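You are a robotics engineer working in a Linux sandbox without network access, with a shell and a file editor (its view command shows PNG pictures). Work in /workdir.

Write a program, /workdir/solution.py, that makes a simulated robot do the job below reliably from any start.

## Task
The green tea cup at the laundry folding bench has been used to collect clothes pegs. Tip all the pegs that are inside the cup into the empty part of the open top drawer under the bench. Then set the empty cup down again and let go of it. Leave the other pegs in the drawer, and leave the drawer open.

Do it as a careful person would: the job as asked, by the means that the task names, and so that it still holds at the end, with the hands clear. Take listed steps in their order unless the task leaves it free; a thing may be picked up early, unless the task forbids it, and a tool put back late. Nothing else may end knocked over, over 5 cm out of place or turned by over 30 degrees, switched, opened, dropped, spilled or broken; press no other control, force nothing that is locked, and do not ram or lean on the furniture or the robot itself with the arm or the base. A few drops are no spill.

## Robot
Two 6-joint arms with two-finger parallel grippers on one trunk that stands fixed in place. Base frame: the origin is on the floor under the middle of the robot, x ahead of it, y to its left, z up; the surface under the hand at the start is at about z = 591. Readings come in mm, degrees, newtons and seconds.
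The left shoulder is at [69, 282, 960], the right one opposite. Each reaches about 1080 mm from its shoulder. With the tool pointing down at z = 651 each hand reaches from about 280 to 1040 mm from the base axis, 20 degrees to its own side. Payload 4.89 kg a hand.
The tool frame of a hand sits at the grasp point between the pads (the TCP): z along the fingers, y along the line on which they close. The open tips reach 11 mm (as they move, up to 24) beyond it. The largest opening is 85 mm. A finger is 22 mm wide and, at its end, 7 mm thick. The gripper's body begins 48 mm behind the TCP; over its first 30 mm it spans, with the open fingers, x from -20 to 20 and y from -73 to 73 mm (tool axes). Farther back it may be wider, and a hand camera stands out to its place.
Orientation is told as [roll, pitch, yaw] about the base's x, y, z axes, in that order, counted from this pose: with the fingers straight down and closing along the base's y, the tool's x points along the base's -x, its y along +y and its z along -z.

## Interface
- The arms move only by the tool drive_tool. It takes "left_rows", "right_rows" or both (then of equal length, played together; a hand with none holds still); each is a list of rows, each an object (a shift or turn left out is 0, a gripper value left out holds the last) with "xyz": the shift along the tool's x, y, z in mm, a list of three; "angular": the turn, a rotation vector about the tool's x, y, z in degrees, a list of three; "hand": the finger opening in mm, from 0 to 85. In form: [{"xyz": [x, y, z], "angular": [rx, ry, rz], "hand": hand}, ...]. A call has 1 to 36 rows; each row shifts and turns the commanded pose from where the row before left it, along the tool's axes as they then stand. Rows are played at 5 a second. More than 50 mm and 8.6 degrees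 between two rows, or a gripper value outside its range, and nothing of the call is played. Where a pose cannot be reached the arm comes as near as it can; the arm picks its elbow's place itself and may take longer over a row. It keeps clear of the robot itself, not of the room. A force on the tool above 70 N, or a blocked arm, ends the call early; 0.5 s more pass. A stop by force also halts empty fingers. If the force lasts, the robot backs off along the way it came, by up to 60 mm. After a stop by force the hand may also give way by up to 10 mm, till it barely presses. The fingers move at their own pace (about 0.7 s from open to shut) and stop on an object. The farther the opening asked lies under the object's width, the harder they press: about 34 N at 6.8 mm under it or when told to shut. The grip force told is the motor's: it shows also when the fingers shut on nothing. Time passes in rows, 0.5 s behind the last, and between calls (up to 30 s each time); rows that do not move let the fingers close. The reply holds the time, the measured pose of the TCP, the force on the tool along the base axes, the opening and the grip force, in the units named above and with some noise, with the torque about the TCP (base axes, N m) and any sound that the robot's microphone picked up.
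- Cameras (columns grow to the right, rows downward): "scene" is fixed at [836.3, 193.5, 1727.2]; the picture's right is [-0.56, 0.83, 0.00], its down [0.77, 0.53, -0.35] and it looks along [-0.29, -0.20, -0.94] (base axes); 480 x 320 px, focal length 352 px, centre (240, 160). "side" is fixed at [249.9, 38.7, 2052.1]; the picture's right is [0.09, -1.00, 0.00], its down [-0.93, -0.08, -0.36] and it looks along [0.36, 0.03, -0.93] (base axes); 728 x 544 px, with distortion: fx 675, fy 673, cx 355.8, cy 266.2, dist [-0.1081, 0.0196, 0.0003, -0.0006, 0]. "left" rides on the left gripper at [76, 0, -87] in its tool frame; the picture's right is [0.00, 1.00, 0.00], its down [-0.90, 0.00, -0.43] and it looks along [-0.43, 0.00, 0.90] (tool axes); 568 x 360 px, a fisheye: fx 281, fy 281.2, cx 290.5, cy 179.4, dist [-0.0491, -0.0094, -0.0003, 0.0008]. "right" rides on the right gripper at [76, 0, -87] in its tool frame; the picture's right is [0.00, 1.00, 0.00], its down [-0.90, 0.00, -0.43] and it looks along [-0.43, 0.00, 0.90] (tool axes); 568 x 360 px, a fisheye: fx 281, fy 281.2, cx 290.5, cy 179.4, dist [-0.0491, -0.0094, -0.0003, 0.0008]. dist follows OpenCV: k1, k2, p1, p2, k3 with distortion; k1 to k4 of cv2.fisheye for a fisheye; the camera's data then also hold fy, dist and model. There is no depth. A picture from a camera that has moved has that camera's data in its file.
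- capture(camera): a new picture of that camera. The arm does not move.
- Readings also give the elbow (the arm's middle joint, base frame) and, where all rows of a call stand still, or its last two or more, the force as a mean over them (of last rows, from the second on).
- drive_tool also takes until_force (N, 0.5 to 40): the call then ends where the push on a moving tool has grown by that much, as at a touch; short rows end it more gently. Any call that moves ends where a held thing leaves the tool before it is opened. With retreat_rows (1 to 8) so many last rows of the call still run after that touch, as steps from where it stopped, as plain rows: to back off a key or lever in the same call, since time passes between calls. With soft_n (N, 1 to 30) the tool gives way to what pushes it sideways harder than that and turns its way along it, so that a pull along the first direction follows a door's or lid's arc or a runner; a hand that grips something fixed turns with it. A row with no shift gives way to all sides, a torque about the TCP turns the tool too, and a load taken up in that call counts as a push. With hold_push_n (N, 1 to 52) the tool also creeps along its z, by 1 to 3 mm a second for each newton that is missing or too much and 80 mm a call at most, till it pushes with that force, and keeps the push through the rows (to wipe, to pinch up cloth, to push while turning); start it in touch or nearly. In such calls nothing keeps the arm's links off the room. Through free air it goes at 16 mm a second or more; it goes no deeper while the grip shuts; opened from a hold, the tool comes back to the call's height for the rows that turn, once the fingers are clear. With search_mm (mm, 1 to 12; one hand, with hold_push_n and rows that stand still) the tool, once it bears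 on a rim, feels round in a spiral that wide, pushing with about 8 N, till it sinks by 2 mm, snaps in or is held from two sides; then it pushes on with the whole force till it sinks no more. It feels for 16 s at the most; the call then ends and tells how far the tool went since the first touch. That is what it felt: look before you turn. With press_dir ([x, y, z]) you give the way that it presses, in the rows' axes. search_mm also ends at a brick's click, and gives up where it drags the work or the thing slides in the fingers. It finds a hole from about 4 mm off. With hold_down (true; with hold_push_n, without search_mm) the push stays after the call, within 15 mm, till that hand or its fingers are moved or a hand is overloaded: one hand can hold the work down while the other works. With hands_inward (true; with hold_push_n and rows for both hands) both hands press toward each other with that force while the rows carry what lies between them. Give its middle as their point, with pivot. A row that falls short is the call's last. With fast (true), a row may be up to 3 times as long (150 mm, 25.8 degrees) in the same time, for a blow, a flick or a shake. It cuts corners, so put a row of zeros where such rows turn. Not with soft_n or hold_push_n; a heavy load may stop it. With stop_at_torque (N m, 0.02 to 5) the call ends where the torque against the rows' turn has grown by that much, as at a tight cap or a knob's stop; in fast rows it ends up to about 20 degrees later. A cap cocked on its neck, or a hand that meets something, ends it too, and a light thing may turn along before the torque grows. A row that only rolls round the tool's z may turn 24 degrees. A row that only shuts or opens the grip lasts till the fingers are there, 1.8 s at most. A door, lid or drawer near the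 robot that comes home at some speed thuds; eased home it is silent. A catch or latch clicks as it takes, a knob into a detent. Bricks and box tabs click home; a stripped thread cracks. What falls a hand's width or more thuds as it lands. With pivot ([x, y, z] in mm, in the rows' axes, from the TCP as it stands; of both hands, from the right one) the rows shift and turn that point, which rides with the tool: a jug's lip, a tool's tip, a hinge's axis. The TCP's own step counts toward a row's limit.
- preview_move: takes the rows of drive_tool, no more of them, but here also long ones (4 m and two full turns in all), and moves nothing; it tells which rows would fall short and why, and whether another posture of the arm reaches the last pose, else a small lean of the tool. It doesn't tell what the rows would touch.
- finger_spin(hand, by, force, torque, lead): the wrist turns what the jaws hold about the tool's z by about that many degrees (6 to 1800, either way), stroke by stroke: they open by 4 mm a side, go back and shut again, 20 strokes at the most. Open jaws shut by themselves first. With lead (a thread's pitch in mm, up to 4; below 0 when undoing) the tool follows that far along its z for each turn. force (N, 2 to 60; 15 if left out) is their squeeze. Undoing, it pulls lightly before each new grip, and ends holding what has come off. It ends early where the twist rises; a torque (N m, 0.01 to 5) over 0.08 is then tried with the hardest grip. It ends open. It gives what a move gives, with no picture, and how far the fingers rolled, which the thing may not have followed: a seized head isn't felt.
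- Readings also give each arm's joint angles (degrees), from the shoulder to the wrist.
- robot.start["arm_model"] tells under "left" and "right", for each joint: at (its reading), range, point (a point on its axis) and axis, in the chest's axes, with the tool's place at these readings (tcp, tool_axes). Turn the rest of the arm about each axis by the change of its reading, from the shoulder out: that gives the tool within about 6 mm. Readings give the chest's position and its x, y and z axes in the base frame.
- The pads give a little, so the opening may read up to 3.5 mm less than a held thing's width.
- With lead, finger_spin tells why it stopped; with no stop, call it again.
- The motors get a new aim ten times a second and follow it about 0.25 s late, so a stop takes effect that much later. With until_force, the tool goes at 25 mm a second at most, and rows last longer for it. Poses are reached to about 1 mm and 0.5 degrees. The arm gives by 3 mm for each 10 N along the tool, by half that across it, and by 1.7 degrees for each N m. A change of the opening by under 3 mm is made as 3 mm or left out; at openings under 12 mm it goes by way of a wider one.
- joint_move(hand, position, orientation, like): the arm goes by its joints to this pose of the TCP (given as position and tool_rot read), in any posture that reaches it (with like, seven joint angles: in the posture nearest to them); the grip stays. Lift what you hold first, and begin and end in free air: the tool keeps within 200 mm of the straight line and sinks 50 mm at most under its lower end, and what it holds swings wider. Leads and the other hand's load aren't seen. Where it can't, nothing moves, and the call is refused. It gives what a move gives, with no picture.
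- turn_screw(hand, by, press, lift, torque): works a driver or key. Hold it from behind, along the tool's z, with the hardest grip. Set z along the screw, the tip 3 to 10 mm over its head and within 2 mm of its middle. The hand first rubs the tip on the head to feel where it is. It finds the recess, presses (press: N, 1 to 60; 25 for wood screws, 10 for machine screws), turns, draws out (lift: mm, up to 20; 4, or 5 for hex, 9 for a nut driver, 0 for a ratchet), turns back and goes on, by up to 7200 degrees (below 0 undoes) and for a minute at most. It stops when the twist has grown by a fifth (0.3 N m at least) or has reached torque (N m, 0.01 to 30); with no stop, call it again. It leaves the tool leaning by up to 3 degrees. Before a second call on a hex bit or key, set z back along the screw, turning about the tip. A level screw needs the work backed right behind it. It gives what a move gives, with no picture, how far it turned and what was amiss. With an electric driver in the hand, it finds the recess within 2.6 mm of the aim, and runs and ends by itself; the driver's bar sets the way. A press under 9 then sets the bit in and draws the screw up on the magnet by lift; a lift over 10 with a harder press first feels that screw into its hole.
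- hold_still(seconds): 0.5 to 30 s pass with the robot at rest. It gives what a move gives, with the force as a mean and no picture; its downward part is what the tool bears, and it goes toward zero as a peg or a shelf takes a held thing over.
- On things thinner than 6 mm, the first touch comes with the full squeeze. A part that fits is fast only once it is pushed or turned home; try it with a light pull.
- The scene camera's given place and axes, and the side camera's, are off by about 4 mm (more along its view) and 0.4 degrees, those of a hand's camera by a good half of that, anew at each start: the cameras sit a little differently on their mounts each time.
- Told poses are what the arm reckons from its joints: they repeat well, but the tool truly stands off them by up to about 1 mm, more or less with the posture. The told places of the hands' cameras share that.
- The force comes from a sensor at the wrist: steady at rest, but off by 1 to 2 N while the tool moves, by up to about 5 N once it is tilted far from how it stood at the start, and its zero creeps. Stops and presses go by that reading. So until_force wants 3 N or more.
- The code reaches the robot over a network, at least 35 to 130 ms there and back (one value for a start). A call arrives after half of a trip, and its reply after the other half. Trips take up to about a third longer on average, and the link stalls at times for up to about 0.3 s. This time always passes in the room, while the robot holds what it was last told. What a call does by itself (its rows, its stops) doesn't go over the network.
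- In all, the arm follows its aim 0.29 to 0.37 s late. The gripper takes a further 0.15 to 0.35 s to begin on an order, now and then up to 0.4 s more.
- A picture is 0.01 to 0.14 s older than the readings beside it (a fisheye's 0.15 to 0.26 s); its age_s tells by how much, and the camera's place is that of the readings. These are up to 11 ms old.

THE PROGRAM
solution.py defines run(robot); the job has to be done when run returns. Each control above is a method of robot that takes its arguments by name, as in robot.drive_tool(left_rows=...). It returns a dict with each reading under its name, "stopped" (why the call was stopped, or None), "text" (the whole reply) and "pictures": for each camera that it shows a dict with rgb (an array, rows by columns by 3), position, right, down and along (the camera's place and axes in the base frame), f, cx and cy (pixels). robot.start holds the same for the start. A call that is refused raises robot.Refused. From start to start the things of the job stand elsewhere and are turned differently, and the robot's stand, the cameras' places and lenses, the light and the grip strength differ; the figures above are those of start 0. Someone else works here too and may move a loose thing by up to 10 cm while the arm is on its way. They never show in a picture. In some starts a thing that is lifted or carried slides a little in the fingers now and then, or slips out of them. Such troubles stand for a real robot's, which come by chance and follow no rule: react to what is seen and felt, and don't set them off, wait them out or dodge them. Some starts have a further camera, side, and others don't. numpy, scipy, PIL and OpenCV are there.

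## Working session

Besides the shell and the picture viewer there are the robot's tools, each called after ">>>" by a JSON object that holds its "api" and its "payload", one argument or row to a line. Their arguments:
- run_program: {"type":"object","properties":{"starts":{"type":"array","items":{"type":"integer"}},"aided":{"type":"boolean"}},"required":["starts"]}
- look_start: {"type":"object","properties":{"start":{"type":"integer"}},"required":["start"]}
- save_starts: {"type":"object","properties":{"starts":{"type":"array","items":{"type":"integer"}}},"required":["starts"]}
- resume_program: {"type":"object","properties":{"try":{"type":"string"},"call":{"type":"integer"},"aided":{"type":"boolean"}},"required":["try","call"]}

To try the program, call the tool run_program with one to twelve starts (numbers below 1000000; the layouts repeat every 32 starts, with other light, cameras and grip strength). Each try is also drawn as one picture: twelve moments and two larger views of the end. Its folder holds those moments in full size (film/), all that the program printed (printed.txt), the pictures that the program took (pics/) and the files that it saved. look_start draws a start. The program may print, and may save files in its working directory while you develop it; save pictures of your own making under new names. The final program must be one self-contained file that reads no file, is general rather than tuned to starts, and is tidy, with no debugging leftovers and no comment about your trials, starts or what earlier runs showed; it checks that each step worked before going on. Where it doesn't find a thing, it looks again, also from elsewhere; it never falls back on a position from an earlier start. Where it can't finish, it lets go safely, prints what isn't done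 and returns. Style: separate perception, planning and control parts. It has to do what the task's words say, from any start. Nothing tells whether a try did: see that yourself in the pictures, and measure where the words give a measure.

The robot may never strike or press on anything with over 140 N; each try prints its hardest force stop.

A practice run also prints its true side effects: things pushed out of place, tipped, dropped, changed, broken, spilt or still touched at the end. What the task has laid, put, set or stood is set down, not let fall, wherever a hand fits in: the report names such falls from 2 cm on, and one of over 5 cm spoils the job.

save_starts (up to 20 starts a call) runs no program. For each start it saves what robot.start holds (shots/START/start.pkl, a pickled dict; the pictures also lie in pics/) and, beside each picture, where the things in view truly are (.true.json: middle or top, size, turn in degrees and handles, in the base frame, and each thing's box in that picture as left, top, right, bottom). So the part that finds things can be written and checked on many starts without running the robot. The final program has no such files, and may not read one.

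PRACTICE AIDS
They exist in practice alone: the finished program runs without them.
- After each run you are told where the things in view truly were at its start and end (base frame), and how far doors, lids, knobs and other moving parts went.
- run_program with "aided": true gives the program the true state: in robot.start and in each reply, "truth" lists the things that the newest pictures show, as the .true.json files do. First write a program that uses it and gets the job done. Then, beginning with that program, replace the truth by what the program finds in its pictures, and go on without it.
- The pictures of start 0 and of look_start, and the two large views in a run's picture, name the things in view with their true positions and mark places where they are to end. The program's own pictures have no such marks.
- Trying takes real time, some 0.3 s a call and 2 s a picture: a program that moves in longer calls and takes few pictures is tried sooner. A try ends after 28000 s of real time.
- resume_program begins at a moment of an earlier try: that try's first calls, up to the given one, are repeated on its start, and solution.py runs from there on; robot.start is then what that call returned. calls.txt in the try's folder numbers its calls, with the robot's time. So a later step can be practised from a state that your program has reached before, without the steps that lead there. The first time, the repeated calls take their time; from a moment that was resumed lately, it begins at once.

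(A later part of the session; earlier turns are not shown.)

```bash
cd /workdir && wc -l src/* tools/devwrap.py && cat tools/build.sh && cat src/a_head.py && cat src/e_job.py
```

```text
  136 src/a_head.py
  312 src/b_perc.py
  326 src/c_plan.py
  107 src/d_ctrl.py
  257 src/e_job.py
   52 tools/devwrap.py
 1190 total
#!/bin/bash
cd /workdir
cat src/a_head.py src/b_perc.py src/c_plan.py src/d_ctrl.py src/e_job.py > solution.py
[ "$1" = dev ] && cat tools/devwrap.py >> solution.py
python3 -m py_compile solution.py && wc -l solution.py
"""Tip the clothes pegs out of the green cup into the empty part of the open drawer.

The parts are: geometry, perception (drawer, cup, pegs), planning (arm model,
clearances, route), control (rows for the arm) and the job that ties them together.
Lengths are in mm and angles in degrees, in the base frame unless told otherwise.
"""
import itertools
from contextlib import suppress
from dataclasses import astuple, dataclass

import cv2
import numpy as np
from scipy import ndimage
from scipy.spatial.transform import Rotation

# The chest of drawers; heights are above the room's floor.
BENCH_TOP, BENCH_UNDERSIDE, BENCH_DEPTH = 850.0, 820.0, 600.0
FRONT_TOP, FRONT_THICKNESS, FRONT_HALF_WIDTH = 817.0, 18.0, 318.0
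WALL_TOP, WALL_THICKNESS, BOX_HALF_WIDTH = 706.0, 12.0, 298.0
DRAWER_FLOOR, DRAWER_UNDERSIDE = 591.0, 570.0

# The cup's outside as (height above its foot, radius), and its mouth.
CUP_PROFILE = np.array([[1.0, 21.0], [8.0, 28.0], [18.0, 30.5], [45.0, 32.0], [76.0, 34.5], [78.0, 33.5]])
CUP_HEIGHT, CUP_RADIUS, MOUTH_RADIUS = 78.0, 34.5, 30.5
GRIP_HEIGHT = 50.0  # above the cup's foot

# The hand and the wrist as balls (x, y, z, radius) in the tool's frame.
FINGER_BALLS = np.array(
    [[0, side * y, z, radius] for side in (-1, 1)
     for y, z, radius in ((44, 6, 13), (44, -12, 13), (50, -34, 22), (50, -58, 23), (48, -78, 23))]
    + [[0, 0, -74, 27]], float)
HAND_BALLS = np.concatenate(
    [FINGER_BALLS, [[85, 0, -102, 24], [55, 0, -115, 12]],
     [[-40, y, z, 15] for y in (-10, 10) for z in (-92, -115)],
     [[0, 0, z, 41] for z in (-110, -140, -170, -200, -235, -262)]])

UP = np.array([0.0, 0.0, 1.0])
TOOL_DOWN = np.diag([-1.0, 1.0, -1.0])


# ---------------------------------------------------------------- geometry

def norm(v):
    return np.linalg.norm(v, axis=-1)


def unit(v):
    return v / np.maximum(norm(v), 1e-9)[..., None]


def dot(a, b):
    return (a * b).sum(-1)


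def wrap(angle):
    return (angle + 180.0) % 360.0 - 180.0


def angle_about(axis, a, b):
    """The signed angle from a to b as seen along the axis."""
    return np.degrees(np.arctan2(dot(np.cross(a, b), axis), dot(a, b) - dot(a, axis) * dot(b, axis)))


def turn(vector):
    """The matrix of a rotation vector."""
    return Rotation.from_rotvec(vector, degrees=True).as_matrix()


def turn_between(a, b):
    """The rotation vector, in a's axes, that takes the axes a to the axes b."""
    return Rotation.from_matrix(a.T @ b).as_rotvec(degrees=True)


def circle(count):
    angles = np.linspace(0.0, 2.0 * np.pi, count, endpoint=False)
    return np.stack([np.cos(angles), np.sin(angles)], -1)


def across(axis):
    """Two unit vectors square to the axis and to each other."""
    first = unit(np.cross(axis, np.eye(3)[np.argmin(np.abs(axis))]))
    return np.array([first, np.cross(axis, first)])


@dataclass
class Drawer:
    """The open drawer. Its frame sits on the room's floor under the middle of the
    front's outer face, with x toward the bench and y to the left."""
    x: float
    y: float
    yaw: float
    gap: float  # from the front's outer face to the bench's edge

    @property
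    def axes(self):
        return turn(self.yaw * UP)

    def to_base(self, points):
        return np.asarray(points) @ self.axes.T + [self.x, self.y, 0.0]

    def from_base(self, points):
        return (np.asarray(points) - [self.x, self.y, 0.0]) @ self.axes


@dataclass
class Cup:
    foot: np.ndarray  # the middle of its underside
    axis: np.ndarray  # from the foot toward the mouth

    def at(self, height):
        return self.foot + height * self.axis

    def rings(self, profile, count=48):
        spokes = circle(count) @ across(self.axis)
        return np.concatenate([self.at(height) + radius * spokes for height, radius in profile])


@dataclass
class Hold:
    """How the cup sits in the fingers."""
    pitch: float  # the fingers' angle below level when the cup is upright
    height: float = GRIP_HEIGHT  # of the TCP above the cup's foot
    ahead: float = 0.0  # how far the cup's axis lies beyond the TCP
    aside: float = 0.0  # and how far along the jaws' line

    def cup_at(self, pose=(np.zeros(3), np.eye(3))):
        """The cup with the tool at this pose; without one, in the tool's frame."""
        axes = pose[1] @ turn([0.0, self.pitch, 0.0])
        return Cup(pose[0] + axes @ [-self.height, self.aside, self.ahead], axes[:, 0])

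    @property
    def lip(self):
        """The point of the rim that is farthest from the hand, in the tool's frame."""
        return self.cup_at().at(CUP_HEIGHT) + CUP_RADIUS * turn([0.0, self.pitch, 0.0])[:, 2]


# ---------------------------------------------------------------- the job

MOST_LOOKS, MOST_GRIPS, MOST_TIPS = 6, 5, 3
LEAST_STRETCH = 170.0
MOST_SLIDE, MOST_SWING = 10.0, 10.0  # of the cup in the fingers, before it is taken anew


class Job:
    """Finds the drawer and the cup, and sees the steps through, each with its check."""

    def __init__(self, robot):
        self.robot = robot
        self.hand, self.idle = Hand(robot, "right"), Hand(robot, "left")
        self.views = []
        self.drawer = self.stretch = self.cup = self.route = self.hold = None
        self.emptied = self.stood = False

    @property
    def planner(self):
        return Planner(self.hand.arm, self.idle.arm, self.drawer, self.cup)

    def try_going(self, pose):
        poses = self.planner.transit(self.hand.joints, pose)
        if poses is not None:
            self.hand.follow(poses)
        return poses is not None

    def go(self, pose):
        if not self.try_going(pose):
            raise Unfinished("there is no clear way for the arm")

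    def change_hands(self):
        self.go(self.hand.arm.home_pose)
        self.hand, self.idle = self.idle, self.hand

    # Looking

    def room_views(self):
        """The views of the start, and then others from the hands raised and turned."""
        yield [View(picture) for picture in self.robot.start["pictures"].values()]
        for spin, hand in itertools.product((60.0, -60.0), (self.hand, self.idle)):
            position, axes = hand.pose
            hand.follow([(position + 60.0 * UP, turn(spin * UP) @ axes)])
            views = [hand.look(), hand.look("scene")]
            hand.follow([(position, axes)])
            yield views

    def lookout_views(self, stations):
        """The views of the hand's camera from those of the stations to which there is a way."""
        return (self.hand.look() for station in stations if self.try_going(poses_of(station)))

    def find_drawer(self):
        for views in self.room_views():
            self.views += views
            self.drawer, found = fit_drawer(self.views, search_drawer(self.views))
            if found.max() > CLEAR_OUTLINE:
                return
        raise Unfinished("the open drawer can't be found")

    def find_cup(self, views):
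        """Looks for the cup in these views, and then from places over the bench's edge."""
        cup = search_cup(views, self.drawer)
        if cup is None:
            sightings = (search_cup([view, self.hand.look("scene")], self.drawer)
                         for view in self.lookout_views(self.planner.bench_lookouts()))
            cup = next(filter(None, sightings), None)
        if cup is None:
            raise Unfinished("the cup can't be found standing on the bench")
        self.cup = cup

    def find_empty_part(self):
        """Measures the drawer from close by, and finds where no pegs lie in it."""
        for _ in range(2):
            for view in self.lookout_views(self.planner.drawer_lookouts()):
                drawer, found = fit_drawer([*self.views, view], self.drawer)
                stretch = empty_stretch(*floor_marks(view, drawer, self.hand.pose))
                if found[-1] > 0.5 * CLEAR_OUTLINE and np.ptp(stretch) > LEAST_STRETCH:
                    self.drawer, self.stretch = drawer, stretch
                    return
            self.change_hands()
        raise Unfinished("no empty part of the drawer can be found")

    def look_at_hold(self):
        """Measures how the cup sits in the fingers, and gives the view."""
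        view = self.hand.look()
        self.hold = measure_hold(view, self.hand.pose, self.hold) or self.hold
        return view

    def sits_well(self):
        self.look_at_hold()
        meant = self.route.hold
        return abs(self.hold.height - meant.height) < MOST_SLIDE and abs(self.hold.pitch - meant.pitch) < MOST_SWING

    def sees_pegs(self):
        view = self.look_at_hold()
        return shows_pegs(view, self.hold.cup_at(self.hand.pose))

    # Taking the cup

    def plan(self):
        self.route = self.planner.route(self.stretch)
        if self.route is None:
            self.route = Planner(self.idle.arm, self.hand.arm, self.drawer, self.cup).route(self.stretch)
            if self.route is None:
                raise Unfinished("neither arm has a clear way to take the cup and tip it")
            self.change_hands()

    def reach_round_cup(self):
        """Brings the open fingers round the cup in three steps with a look after each.
        Tells whether the cup was where it was expected each time."""
        self.plan()
        self.go(poses_of(moved(self.route.grip, *LOOK)))
        far = self.hand.look()
        cup = measure_cup(far, self.drawer)
        if cup is None:
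            self.find_cup([self.hand.look("scene")])
            return False
        shift, self.cup = norm(cup.foot - self.cup.foot), cup
        if shift > 30.0:
            return False

        self.plan()
        self.go(poses_of(moved(self.route.grip, *NEAR)))
        cup, found = fit_cup([far, self.hand.look()], self.cup, (10, 6, 3))
        if found.min() < CLEAR_OUTLINE:
            return False
        self.cup = cup

        grip = placing(self.route.hold.cup_at().foot, cup.foot, *self.route.grip[3:])
        self.hand.travel([grip], 12.0)
        cup, found = fit_cup([self.hand.look()], self.cup, (20, 10, 6, 3))
        if found[0] < CLEAR_OUTLINE or norm(cup.foot - self.cup.foot) > 9.0:
            self.back_off()
            return False
        return True

    def take_cup(self):
        if not any(self.reach_round_cup() for _ in range(MOST_LOOKS)):
            raise Unfinished("the fingers can't be brought round the cup")
        self.hold, self.stood = self.route.hold, False
        self.hand.close()
        self.hand.travel([moved(self.hand.station, up=LIFT)], 10.0)

    # Tipping

    def empty_cup(self, last_chance):
        """Carries the cup over the drawer and tips it till no peg is seen in it. Breaks off
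        where the cup has slid far in the fingers, unless this is the last chance."""
        if not self.sits_well() and not last_chance:
            return
        self.hand.travel(self.route.carry[1:])
        if not self.sits_well() and not last_chance:
            return
        for _ in range(MOST_TIPS):
            tip = self.planner.tip(self.stretch, self.route.tip.down[0, 3], self.hold)
            if tip is None:
                return
            self.hand.travel(tip.down)
            self.hand.travel(tip.tilt[1:], 12.0, 2.0)
            if self.sees_pegs():
                self.hand.shake(-25.0 * self.hold.cup_at().axis)
            self.hand.travel(tip.up)
            if not self.sees_pegs():
                self.emptied = True
                return

    # Putting the cup back

    def rise_to(self, height):
        station = self.hand.station
        if station[2] < height:
            self.hand.travel([moved(station, up=height - station[2])])

    def back_off(self):
        station = self.hand.station
        self.hand.travel([moved(station, *NEAR), moved(station, *LOOK)], 15.0)

    def carry_back(self):
        """Takes the cup back to above its place, from wherever it is on its way."""
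        way = np.vstack([self.route.carry[0], between(self.route.carry)])
        self.rise_to(way[:, 2].min() - 20.0)
        station = self.hand.station
        nearest = np.argmin(norm(way[:, :3] - station[:3]) + np.abs(wrap(way[:, 3] - station[3])))
        if nearest > 0:
            self.hand.travel(moved(way[nearest::-1], up=max(0.0, self.hold.height - GRIP_HEIGHT)), 26.0, 4.1)
            self.look_at_hold()

    def put_back(self):
        """Stands the cup where it was taken from, feeling for the touch, and lets go."""
        self.carry_back()
        landing = self.planner.landing(self.route.grip, self.hold)
        self.hand.travel([moved(landing, up=np.clip(self.hand.station[2] - landing[2], 5.0, 20.0))], 10.0)
        if not self.hand.feel_toward(moved(landing, up=-15.0)):
            raise Unfinished("the cup found nothing to stand on")
        self.hand.open()
        self.back_off()

    def check_cup_stands(self):
        view = self.hand.look()
        cup = measure_cup(view, self.drawer)
        if cup is None:
            self.find_cup([self.hand.look("scene")])
        else:
            self.cup = cup
        self.stood = True

    def check_pegs_landed(self):
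        for view in self.lookout_views(self.planner.drawer_lookouts()):
            marks, _ = floor_marks(view, self.drawer, self.hand.pose)
            if (np.abs(marks[:, 1] - np.mean(self.stretch)) < 0.5 * np.ptp(self.stretch) - 10.0).any():
                return
        raise Unfinished("no tipped peg is seen in the empty part of the drawer")

    # The whole

    def work(self):
        self.find_drawer()
        self.find_cup(self.views)
        self.find_empty_part()
        for grips_left in reversed(range(MOST_GRIPS)):
            try:
                self.take_cup()
                self.empty_cup(last_chance=grips_left == 0)
                self.put_back()
            except CupLost:
                self.hand.open()
                self.rise_to(self.cup.foot[2] + CUP_HEIGHT)
                self.back_off()
            self.check_cup_stands()
            if self.emptied:
                return self.check_pegs_landed()
        raise Unfinished("the cup doesn't come empty")

    def let_go_safely(self):
        """Puts a held cup back, or else lowers it onto whatever lies below, and lets go."""
        failures = (Unfinished, CupLost, self.robot.Refused)
        if self.hand.gripping:
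            with suppress(*failures):
                self.put_back()
        if self.hand.gripping:
            with suppress(*failures):
                self.hand.feel_toward(moved(self.hand.station, up=DRAWER_FLOOR - self.hand.station[2]))
            with suppress(*failures):
                self.hand.open()
                self.back_off()


def run(robot):
    job = Job(robot)
    try:
        job.work()
        print("Done: the pegs lie in the drawer and the empty cup stands on the bench.")
    except (Unfinished, robot.Refused) as reason:
        job.let_go_safely()
        print(f"Not done: {reason}.",
              "The cup was seen empty." if job.emptied else "The pegs may still be in the cup.",
              "It was seen standing." if job.stood else "It wasn't seen standing at the end.")
```

```bash
cd /workdir && cat src/d_ctrl.py && cat tools/devwrap.py
```

```text
# ---------------------------------------------------------------- control

OPEN = 85.0
MOST_ROWS = 36
REST = {"xyz": [0.0, 0.0, 0.0]}


class Unfinished(Exception):
    """The job can't go on; the text tells why."""


class CupLost(Exception):
    """The cup isn't between the fingers."""


class Hand:
    """Drives one arm and keeps its latest readings."""

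    def __init__(self, robot, side):
        self.robot, self.side, self.readings = robot, side, robot.start
        self.arm = Arm(robot.start, side)
        self.gripping = False

    def read(self, name):
        return np.array(self.readings[f"{self.side}_{name}"], float)

    @property
    def pose(self):
        axes = Rotation.from_euler("xyz", self.read("tool_rot"), degrees=True).as_matrix() @ TOOL_DOWN
        return self.read("position"), axes

    @property
    def station(self):
        return station_of(self.pose)

    @property
    def joints(self):
        return self.read("joint angles")[Arm.JOINTS]

    def look(self, camera=None):
        camera = camera or self.side
        return View(self.robot.capture(camera=camera)["pictures"][camera])

    def drive(self, rows, **options):
        """Plays the rows, and makes sure that a held cup is still there. Gives why it stopped, or None."""
        self.readings = self.robot.drive_tool(**{f"{self.side}_rows": rows}, **options)
        stopped = self.readings["stopped"]
        if self.gripping:
            if stopped:
                self.readings = self.robot.hold_still(seconds=0.5)
            if not 1.5 * CUP_RADIUS < self.read("opening") < 2.2 * CUP_RADIUS:
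                raise CupLost
        return stopped

    def play(self, poses, step, **options):
        """Moves through the poses, by at most step mm a row. Gives why it stopped, or None."""
        position, axes = self.pose
        rows = []
        for goal, goal_axes in poses:
            shift, twist = goal - position, turn_between(axes, goal_axes)
            count = int(max(norm(shift) / step, norm(twist) / 7.0)) + 1
            for _ in range(count):
                rows.append({"xyz": (shift @ axes / count).tolist(), "angular": (twist / count).tolist()})
                axes = axes @ turn(twist / count)
            position = goal
        rows += [REST, REST]
        for first in range(0, len(rows), MOST_ROWS):
            stopped = self.drive(rows[first:first + MOST_ROWS], **options)
            if stopped:
                return stopped
        return None

    def follow(self, poses):
        """Moves through free air, and makes sure that it has arrived."""
        poses = list(poses)
        stopped = self.play(poses, 40.0)
        if stopped:
            raise Unfinished(f"the arm was {stopped}")
        (position, axes), (goal, goal_axes) = self.pose, poses[-1]
        if norm(goal - position) > 8.0 or norm(turn_between(axes, goal_axes)) > 3.0:
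            raise Unfinished("the arm fell short of a pose")

    def travel(self, stations, step=25.0, swing=4.0):
        """Moves through the stations, by at most step mm and swing degrees a row."""
        self.follow(zip(*poses_of(between([self.station, *stations], step, swing))))

    def shake(self, stroke):
        """Jerks the hand by this shift in the tool's frame and back, a few times."""
        stopped = self.drive([{"xyz": stroke.tolist()}, {"xyz": (-stroke).tolist()}] * 4 + [REST] * 3)
        if stopped:
            raise Unfinished(f"the arm was {stopped}")

    def feel_toward(self, station):
        """Creeps toward the station, and tells whether it touched something on the way."""
        return self.play([poses_of(station)], 3.0, until_force=4.0) is not None

    def close(self):
        self.gripping = True
        self.drive([{"hand": 0.0}])

    def open(self):
        self.gripping = False
        self.drive([{"hand": OPEN}])
        if self.read("opening") < OPEN - 5.0:
            raise Unfinished("the fingers don't open")




import pickle as _pickle
_run = run
_f = None
def _log(*a):
    print(*a, file=_f, flush=True)
class _Log:
    def __init__(s, r):
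        s._r, s.start, s.Refused, s.n, s.last = r, r.start, r.Refused, 0, r.start
        _pickle.dump(r.start, open('start.pkl', 'wb'))
    def __getattr__(s, name):
        f = getattr(s._r, name)
        def call(**k):
            t = f(**k); s.n += 1
            if name == 'capture':
                _pickle.dump({'cam': k['camera'], 'reply': t, 'readings': {a: b for a, b in s.last.items() if a not in ('pictures',)}}, open(f'{s.n:03d}_{k["camera"]}.pkl', 'wb'))
                _log(f'  [{s.n}] capture', k['camera'], [(x['centre'], x.get('tilt')) for x in t.get('truth', []) if x['name'] in ('tea cup',)])
            elif 'time' in t:
                s.last = t; sd = 'left' if 'left_rows' in k else 'right'
                _log(f'  [{s.n}] {name} t={t["time"]}', len(k.get(sd + '_rows', [])), sd, t[sd + '_position'], 'F', t[sd + '_contact_force'], 'open', t[sd + '_opening'], t[sd + '_grip_force'], t['stopped'] or '', [l for l in t['text'].split('\n') if 'heard' in l.lower() or 'out of reach' in l.lower()] or '')
            return t
        return call
_notes = []
def _trace(owner, name, show):
    inner = owner[name] if isinstance(owner, dict) else getattr(owner, name)
    def outer(*a, **k):
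        r = inner(*a, **k)
        text = show(r, a)
        if text is not None: _log(name, text)
        return r
    if isinstance(owner, dict): owner[name] = outer
    else: setattr(owner, name, outer)
def _note(t, r): _notes.append(t); return r
_g = globals()
_trace(_g, 'fit_drawer', lambda r, a: f'{r[0].x:.0f} {r[0].y:.0f} {r[0].yaw:.1f} {r[0].gap:.0f} {r[1]}')
_trace(_g, 'search_cup', lambda r, a: r and r.foot)
_trace(_g, 'fit_cup', lambda r, a: f'{r[0].foot} {np.round(r[1] * 100)}')
_trace(_g, 'measure_hold', lambda r, a: _note('?' if r is None else f'{r.pitch:.0f}/{r.height:.0f}', r and f'pitch {r.pitch:.1f} height {r.height:.1f} ahead {r.ahead:.1f}') or 'None')
_trace(_g, 'shows_pegs', lambda r, a: _note('PEGS' if r else 'empty', r))
_trace(_g, 'empty_stretch', lambda r, a: np.array(r))
_trace(Planner, 'route', lambda r, a: 'None' if r is None else f'pitch {r.hold.pitch} grip {r.grip} carry {len(r.carry)} tip {r.tip.down[0]} {len(r.tip.tilt)} clear {r.tip.clearance:.0f}')
_trace(Job, 'reach_round_cup', lambda r, a: _note('grip' if r else 'RELOOK', r))
_trace(Job, 'sits_well', lambda r, a: r if r else _note('REGRIP', r))
_trace(Job, 'change_hands', lambda r, a: _note('CHANGE', 'done'))
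def run(robot):
    global _f
    _f = open('log.txt', 'w'); _notes.clear()
    np.set_printoptions(precision=1, suppress=True, linewidth=200)
    r = _Log(robot)
    _run(r)
    print(' '.join(_notes), r.last['time'])
```

```bash
cd /workdir && cat src/c_plan.py
```

```text
# ---------------------------------------------------------------- planning
# A station is [x, y, z, heading, dip]: the TCP, the compass direction of the fingers and
# their angle below level. The jaws close level, and the camera is on top at small dips.
# The cup is gripped at a dip called the pitch, so that its tilt is dip minus pitch.

LIFT = 35.0
LOOK, NEAR = (115.0, 25.0), (70.0, 30.0)  # behind and above the grip, with the fingers over the rim's level
LEAST_CLEARANCE, AMPLE_CLEARANCE = 10.0, 24.0
PITCHES = (20.0, 24.0, 28.0, 32.0)
SAFE_TILTS = np.array([62.0, 70.0])  # at these the pegs stay in the cup
LOW_TILTS = np.array([80.0, 98.0, 114.0, 122.0, 130.0, 138.0, 145.0])
ENOUGH_TILT = 130.0
PEG_SLIDE = 30.0  # how far beyond the lip the pegs come to rest


def poses_of(stations):
    stations = np.asarray(stations, float)
    angles = np.stack([stations[..., 3], stations[..., 4] + 90.0, np.full(stations.shape[:-1], 180.0)], -1)
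    axes = Rotation.from_euler("ZYZ", angles.reshape(-1, 3), degrees=True).as_matrix()
    return stations[..., :3], axes.reshape(stations.shape[:-1] + (3, 3))


def station_of(pose):
    position, axes = pose
    heading = np.degrees(np.arctan2(axes[0, 1], -axes[1, 1]))
    return np.r_[position, heading, 90.0 + np.degrees(np.arctan2(-axes[2, 0], -axes[2, 2]))]


def placing(point, positions, headings, dips):
    """The stations that bring a point, given in the tool's frame, to these positions."""
    stations = np.stack(np.broadcast_arrays(*np.moveaxis(positions, -1, 0), headings, dips), -1).astype(float)
    stations[..., :3] -= poses_of(stations)[1] @ point
    return stations


def moved(station, back=0.0, up=0.0):
    """The station drawn back along the fingers, and raised."""
    position, axes = poses_of(station)
    return np.concatenate([position - back * axes[..., 2] + up * UP, station[..., 3:]], -1)


def between(stations, step=25.0, swing=4.0):
    """The stations that follow the first one, with evenly spaced ones between them."""
    path = []
    for first, last in zip(stations, stations[1:]):
        change = np.r_[last[:3] - first[:3], wrap(last[3] - first[3]), last[4] - first[4]]
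        count = int(max(norm(change[:3]) / step, norm(change[3:]) / swing)) + 1
        path += [first + change * k / count for k in range(1, count + 1)]


class Arm:
    """One arm's kinematics, in the posture that it starts in: elbow up, wrist unflipped."""

    JOINTS = [0, 1, 3, 4, 5, 6]
    MOST_FOLD = 146.0  # of the fifth joint; beyond it the open fingers come too near the wrist

    def __init__(self, start, side):
        model = start["arm_model"][side]
        chest_axes, self.chest = np.array(start["chest axes"]), np.array(start["chest position"])
        self.points = np.array(model["point"])[self.JOINTS] @ chest_axes + self.chest
        self.spins = unit(np.array(model["axis"])[self.JOINTS] @ chest_axes)
        self.home = np.array(model["at"])[self.JOINTS]
        self.limits = np.array(model["range"])[self.JOINTS]
        self.limits[4] = np.clip(self.limits[4], 90.0 - 72.0, self.MOST_FOLD)
        self.home_pose = (np.array(model["tcp"]) @ chest_axes + self.chest, (np.array(model["tool_axes"]) @ chest_axes).T)

        self.base, self.normal = self.points[0], self.spins[1]
        tcp, axes = self.home_pose
        self.hand_length = dot(tcp - self.points[4], axes[:, 2])
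        chain = np.array([*self.points[1:4], tcp - self.hand_length * axes[:, 2]])
        self.offsets = (chain - self.base) @ self.normal
        links = np.diff(chain - self.offsets[:, None] * self.normal, axis=0)
        self.lengths = norm(links)
        self.flip = np.sign(dot(np.cross(axes[:, 2], self.normal), links[2]))
        self.senses = np.sign(dot(self.spins, np.array([UP, *[self.normal] * 3, links[2], axes[:, 2]])))
        self.zero = self.bends(self.normal, *unit(links), axes)

    def bends(self, normal, upper, fore, wrist, axes):
        fingers = axes[..., 2]
        return np.stack([angle_about(UP, self.normal, normal), angle_about(normal, UP, upper),
                         angle_about(normal, upper, fore), angle_about(normal, fore, wrist),
                         angle_about(wrist, normal, fingers), angle_about(fingers, wrist, axes[..., 0])], -1)

    def pose_at(self, joints):
        position, axes = self.home_pose
        for point, spin, change in list(zip(self.points, self.spins, joints - self.home))[::-1]:
            rotation = turn(spin * change)
            position, axes = point + rotation @ (position - point), rotation @ axes
        return position, axes

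    def solve(self, position, axes):
        """For tool poses: the joint angles, whether they can be used, and the corners of
        the arm from the wrist's middle to the shoulder."""
        upper_length, fore_length, wrist_length = self.lengths
        middle = position - self.hand_length * axes[..., 2]
        x, y, _ = np.moveaxis(middle - self.base, -1, 0)
        ahead = np.sqrt(np.maximum(x * x + y * y - self.offsets[3] ** 2, 1.0))
        bearing = np.arctan2(y, x) - np.arctan2(self.offsets[3], ahead)
        normal = np.stack([-np.sin(bearing), np.cos(bearing), np.zeros_like(bearing)], -1)
        sideways = np.cross(axes[..., 2], normal)
        wrist = self.flip * unit(sideways)
        span = middle - wrist_length * wrist - self.base - self.offsets[3] * normal
        cosine = (dot(span, span) + upper_length ** 2 - fore_length ** 2) / (2 * upper_length * norm(span))
        cosine = np.clip(cosine, -1.0, 1.0)[..., None]
        upper = cosine * unit(span) + np.sqrt(1.0 - cosine ** 2) * np.cross(unit(span), normal)
        fore = unit(span - upper_length * upper)
        joints = self.home + self.senses * (self.bends(normal, upper, fore, wrist, axes) - self.zero)
        joints = self.limits.mean(1) + wrap(joints - self.limits.mean(1))
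        spare = np.minimum(joints - self.limits[:, 0] - [4, 4, 8, 4, 4, 2], self.limits[:, 1] - joints - 3.0)
        usable = (spare.min(-1) > 0) & (ahead > 100.0)
        elbow = self.base + upper_length * upper
        corners = [middle, middle - wrist_length * wrist, self.base + span + self.offsets[1] * normal,
                   elbow + self.offsets[1] * normal, elbow + self.offsets[0] * normal,
                   self.base + self.offsets[0] * normal]
        return joints, usable, corners

    @staticmethod
    def balls(position, axes, corners):
        """Balls (x, y, z, radius) that cover the hand with the wrist, and the rest of the arm."""
        def along(first, last, count, radius, beyond=0.0):
            centres = np.linspace(first, last + beyond * unit(last - first), count, axis=-2)
            return np.concatenate([centres, np.full(centres.shape[:-1] + (1,), radius)], -1)

        centres = position[..., None, :] + HAND_BALLS[:, :3] @ np.swapaxes(axes, -1, -2)
        hand = np.concatenate([centres, np.broadcast_to(HAND_BALLS[:, 3:], centres.shape[:-1] + (1,))], -1)
        middle, wrist, fore, elbow, upper, shoulder = corners
        return (np.concatenate([hand, along(middle, wrist, 4, 43.0, 22.0), along(wrist, fore, 5, 43.0, 22.0)], -2),
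                np.concatenate([along(fore, elbow, 10, 45.0), along(elbow, upper, 3, 62.0),
                                along(upper, shoulder, 8, 58.0)], -2))


def box_gaps(points, boxes):
    """How far each point is from the nearest of the boxes, each given as two corners."""
    points = points[..., None, :]
    return norm(np.maximum(np.maximum(boxes[:, 0] - points, points - boxes[:, 1]), 0.0)).min(-1)


def ball_gaps(first, second):
    """The least gap between two sets of balls."""
    first, second = first[..., :, None, :], second[..., None, :, :]
    return (norm(first[..., :3] - second[..., :3]) - first[..., 3] - second[..., 3]).min((-1, -2))


@dataclass
class Tip:
    down: np.ndarray  # stations from above the drawer down to its floor
    tilt: np.ndarray  # stations from there on, as the cup tilts
    clearance: float
    merit: float

    @property
    def up(self):
        return np.array([self.tilt[-1], *self.down[-2::-1]])


@dataclass
class Route:
    hold: Hold
    grip: np.ndarray  # the station at which the cup is taken
    carry: list  # stations from the lifted cup to above the drawer
    tip: Tip


class Planner:
    """Finds moves of one arm that keep clear of the furniture, the robot and its other arm."""

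    def __init__(self, arm, other_arm, drawer, cup):
        self.arm, self.drawer, self.cup = arm, drawer, cup
        gap, half, far = drawer.gap, BOX_HALF_WIDTH, 2000.0
        boxes = [[[gap, -far, 0], [gap + BENCH_DEPTH, far, BENCH_TOP + 3]],
                 [[gap + 40, -far, 0], [gap + BENCH_DEPTH, far, BENCH_TOP + 8]],
                 [[gap + BENCH_DEPTH - 60, -far, 0], [far, far, far]],
                 [[0, -FRONT_HALF_WIDTH, 0], [FRONT_THICKNESS, FRONT_HALF_WIDTH, FRONT_TOP]],
                 [[-35, -70, 0], [FRONT_THICKNESS + WALL_THICKNESS, 70, WALL_TOP + 15]],
                 [[0, -half, 0], [FRONT_THICKNESS + WALL_THICKNESS, half, WALL_TOP]],
                 [[0, -half, 0], [gap, WALL_THICKNESS - half, WALL_TOP]],
                 [[0, half - WALL_THICKNESS, 0], [gap, half, WALL_TOP]],
                 [[0, -half, 0], [gap, half, DRAWER_FLOOR]]]
        if cup is not None:  # whatever it stands on may spread out around it
            y = drawer.from_base(cup.foot)[1]
            boxes.append([[gap + 40, y - 500, 0], [gap + BENCH_DEPTH, y + 120, cup.foot[2]]])
        self.furniture = np.array(boxes)
        self.trunk = arm.chest + np.array([[[-120, -555, -260], [165, 555, -160]], [[-115, -30, -160], [-55, 30, 700]]])
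        self.fixed = np.concatenate([*Arm.balls(*other_arm.home_pose, other_arm.solve(*other_arm.home_pose)[2]),
                                     [[*(a.base + z * UP), 70.0] for a in (arm, other_arm) for z in (-110, -40, 20)]])

    def assess(self, position, axes, hold=None):
        """The clearance at each pose, far below zero where the arm can't take it, and the
        joint angles. With a hold, the cup in the hand counts too."""
        joints, usable, corners = self.arm.solve(position, axes)
        clearance = np.full(usable.shape, -1e3)
        position, axes = position[usable], axes[usable]
        hand, arm = Arm.balls(position, axes, [corner[usable] for corner in corners])
        balls = np.concatenate([hand, arm], -2)
        gaps = [(box_gaps(self.drawer.from_base(balls[..., :3]), self.furniture) - balls[..., 3]).min(-1),
                (box_gaps(balls[..., :3], self.trunk) - balls[..., 3]).min(-1),
                ball_gaps(balls[:, :-8], self.fixed) - 15.0,
                ball_gaps(hand[:, :len(HAND_BALLS)], arm)]
        if hold is not None:
            rings = position[:, None] + hold.cup_at().rings(CUP_PROFILE[[0, 1, 4]], 12) @ np.swapaxes(axes, -1, -2)
            gaps.append(box_gaps(self.drawer.from_base(rings), self.furniture).min(-1))
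        clearance[usable] = np.min(gaps, 0)
        return clearance, joints

    def path_clearance(self, stations, hold=None):
        clearance, joints = self.assess(*poses_of(np.vstack([stations[0], between(stations)])), hold)
        return clearance.min() if np.abs(np.diff(joints, axis=0)).max() < 20.0 else -1e3

    def transit(self, joints, pose):
        """Poses that take the empty hand from these joint angles to the pose, by as low
        an arc as is clear, also of the cup; None if there is none."""
        goal, usable, _ = self.arm.solve(*pose)
        if not usable:
            return None
        count = int(np.abs(goal - joints).max() / 4.0) + 3
        shares = np.linspace(0.0, 1.0, count + 1)[1:]
        positions, axes = map(np.array, zip(*[self.arm.pose_at(joints + (goal - joints) * s) for s in shares]))
        for arc in (0.0, 40.0, 80.0, 140.0):
            raised = positions + arc * np.sin(np.pi * shares)[:, None] * UP
            clearance, _ = self.assess(raised, axes)
            if self.cup is not None:
                balls = np.concatenate(Arm.balls(raised, axes, self.arm.solve(raised, axes)[2]), -2)
                clearance = np.minimum(clearance, ball_gaps(balls, np.array([[*self.cup.at(45.0), 48.0]])))
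            if clearance.min() >= min(AMPLE_CLEARANCE, clearance[0] - 2.0, clearance[-1] - 2.0) > 0.0:
                return list(zip(raised, axes))
        return None

    def roomy(self, stations):
        stations = np.array(stations)
        return stations[self.assess(*poses_of(stations))[0] > AMPLE_CLEARANCE]

    def drawer_lookouts(self):
        """Stations from which the hand's camera sees the whole drawer."""
        return self.roomy([[*self.drawer.to_base([0.55 * self.drawer.gap, side * 165.0, BENCH_TOP + 200.0]),
                            self.drawer.yaw + side * 90.0 + skew, 90.0] for skew in (0, 20, -20) for side in (-1, 1)])

    def bench_lookouts(self):
        """Stations from which the hand's camera sees a stretch of the bench."""
        return self.roomy([[*self.drawer.to_base([self.drawer.gap, y, BENCH_TOP + 250.0]), self.drawer.yaw + skew, 45.0]
                           for skew in (-35.0, 35.0) for y in (-150.0, -400.0, 150.0, 400.0)])

    def grips(self, hold):
        """The stations at which the cup can be taken, each with its clearance and wrist roll."""
        grips = placing(hold.cup_at().foot, self.cup.foot, np.arange(-180.0, 180.0, 2.0), hold.pitch)
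        ways = np.stack([grips, moved(grips, up=LIFT), moved(grips, *NEAR), moved(grips, *LOOK)], 1)
        clearance, joints = self.assess(*poses_of(ways))
        # Joints near their stops count as a tight place.
        spare = np.minimum(joints - self.arm.limits[:, 0], self.arm.limits[:, 1] - joints) * [2, 2, 0.5, 2, 2.5, 1.2]
        clearance = np.minimum(clearance.min(1), 12.0 + spare.min((1, 2)))
        good = (clearance > LEAST_CLEARANCE) & (np.ptp(joints, axis=1).max(1) < 40.0)
        return list(zip(grips[good], clearance[good], joints[good, 0, 5]))

    def tip_at(self, spot, heading, hold):
        """The way to tip the cup with its lip over this spot of the drawer's floor, at each
        tilt as low as is clear; None if there is none."""
        heights = np.arange(38.0, 150.0, 10.0)[:, None]
        choices = placing(hold.lip, spot + heights[..., None] * UP, heading, hold.pitch + LOW_TILTS)
        clearance = self.assess(*poses_of(choices), hold)[0]
        merits = np.minimum(clearance, AMPLE_CLEARANCE) - 0.2 * heights - 1e3 * (clearance < LEAST_CLEARANCE + 2.0)
        count = np.cumprod(merits.max(0) > -100.0).sum()
        if count == 0 or LOW_TILTS[count - 1] < ENOUGH_TILT:
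            return None
        best = merits.argmax(0)[:count]
        tilt = choices[best, np.arange(count)]
        rises = np.array([[BENCH_TOP - DRAWER_FLOOR + 110.0], heights[best[0]] + 100.0])
        down = np.vstack([placing(hold.lip, spot + rises * UP, heading, hold.pitch + SAFE_TILTS), tilt[0]])
        clearance = self.path_clearance([*down, *tilt[1:], down[1]], hold)
        merit = min(clearance, AMPLE_CLEARANCE) - 0.2 * heights[best[:5]].mean() + 2.0 * count
        return Tip(down, tilt, clearance, merit) if clearance > LEAST_CLEARANCE else None

    def tip(self, stretch, heading, hold):
        """The best way to tip the cup at this heading so that the pegs land in the middle
        of the empty stretch, or None."""
        y = np.mean(stretch) - PEG_SLIDE * np.sin(np.radians(heading - self.drawer.yaw))
        tips = [self.tip_at(self.drawer.to_base([share * self.drawer.gap, y, DRAWER_FLOOR]), heading, hold)
                for share in (0.5, 0.58, 0.66)]
        return max(filter(None, tips), key=lambda tip: tip.merit, default=None)

    def carry(self, lifted, above, hold, long_way):
        """The clearest of a few ways from the lifted cup to above the drawer, and its clearance.
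        The long way has the hand spin round over the drawer, as the wrist can't roll past its stop."""
        ends = [above]
        if long_way:
            swing = wrap(above[3] - lifted[3])
            swing -= np.copysign(360.0, swing)
            ends = [np.r_[above[:3], lifted[3] + share * swing, above[4]] for share in (0.1, 0.4, 0.7, 1.0)]
        ways = []
        for share, rise, tilt in itertools.product((0.3, 0.6), (10.0, 50.0), (10.0, 30.0)):
            via = lifted + share * np.r_[ends[0][:3] - lifted[:3], wrap(ends[0][3] - lifted[3]), 0.0]
            via[2], via[4] = lifted[2] + rise, hold.pitch + tilt
            ways.append([lifted, via, *ends])
        clearances = [self.path_clearance(way, hold) for way in ways]
        k = np.argmax(np.minimum(clearances, AMPLE_CLEARANCE))
        return ways[k], clearances[k]

    def route(self, stretch):
        """The best way to take the cup, carry it and tip it away from the other pegs, or None."""
        along = self.drawer.yaw + np.copysign(90.0, np.mean(stretch))
        options = []
        for hold in map(Hold, PITCHES):
            grips = self.grips(hold)
            tips = [self.tip(stretch, along + skew, hold) for skew in (0, -10, 10, -20, 20)] if grips else []
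            for tip in filter(None, tips):
                roll = self.arm.solve(*poses_of(tip.down[0]))[0][5]
                for grip, clearance, grip_roll in grips:
                    swing = abs(grip_roll - roll)
                    merit = min(clearance, AMPLE_CLEARANCE) + tip.merit - 0.1 * abs(tip.down[0, 3] - along)
                    merit -= 0.03 * swing + 0.05 * abs(wrap(grip[3] - tip.down[0, 3]))
                    options.append((merit, hold, grip, tip, swing > 180.0, min(clearance, tip.clearance)))
        options.sort(key=lambda option: -option[0])
        for _, hold, grip, tip, long_way, clearance in options[:10] + options[10::max(1, len(options) // 60)]:
            carry, carry_clearance = self.carry(moved(grip, up=LIFT), tip.down[0], hold, long_way)
            if carry_clearance > max(LEAST_CLEARANCE, min(clearance, AMPLE_CLEARANCE) - 6.0):
                return Route(hold, grip, carry, tip)
        return None

    def landing(self, grip, hold):
        """The station, at a dip near the grip's, that stands the held cup in its place as
        upright as is clear for the arm."""
        dips = sorted(grip[4] + np.arange(-14.0, 15.0, 2.0), key=lambda dip: abs(dip - hold.pitch))
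        stations = placing(hold.cup_at().foot, self.cup.foot, grip[3], dips)
        clearance = self.assess(*poses_of(np.stack([stations, moved(stations, up=LIFT)])))[0].min(0)
        return stations[np.argmax(np.minimum(clearance, LEAST_CLEARANCE))]
```

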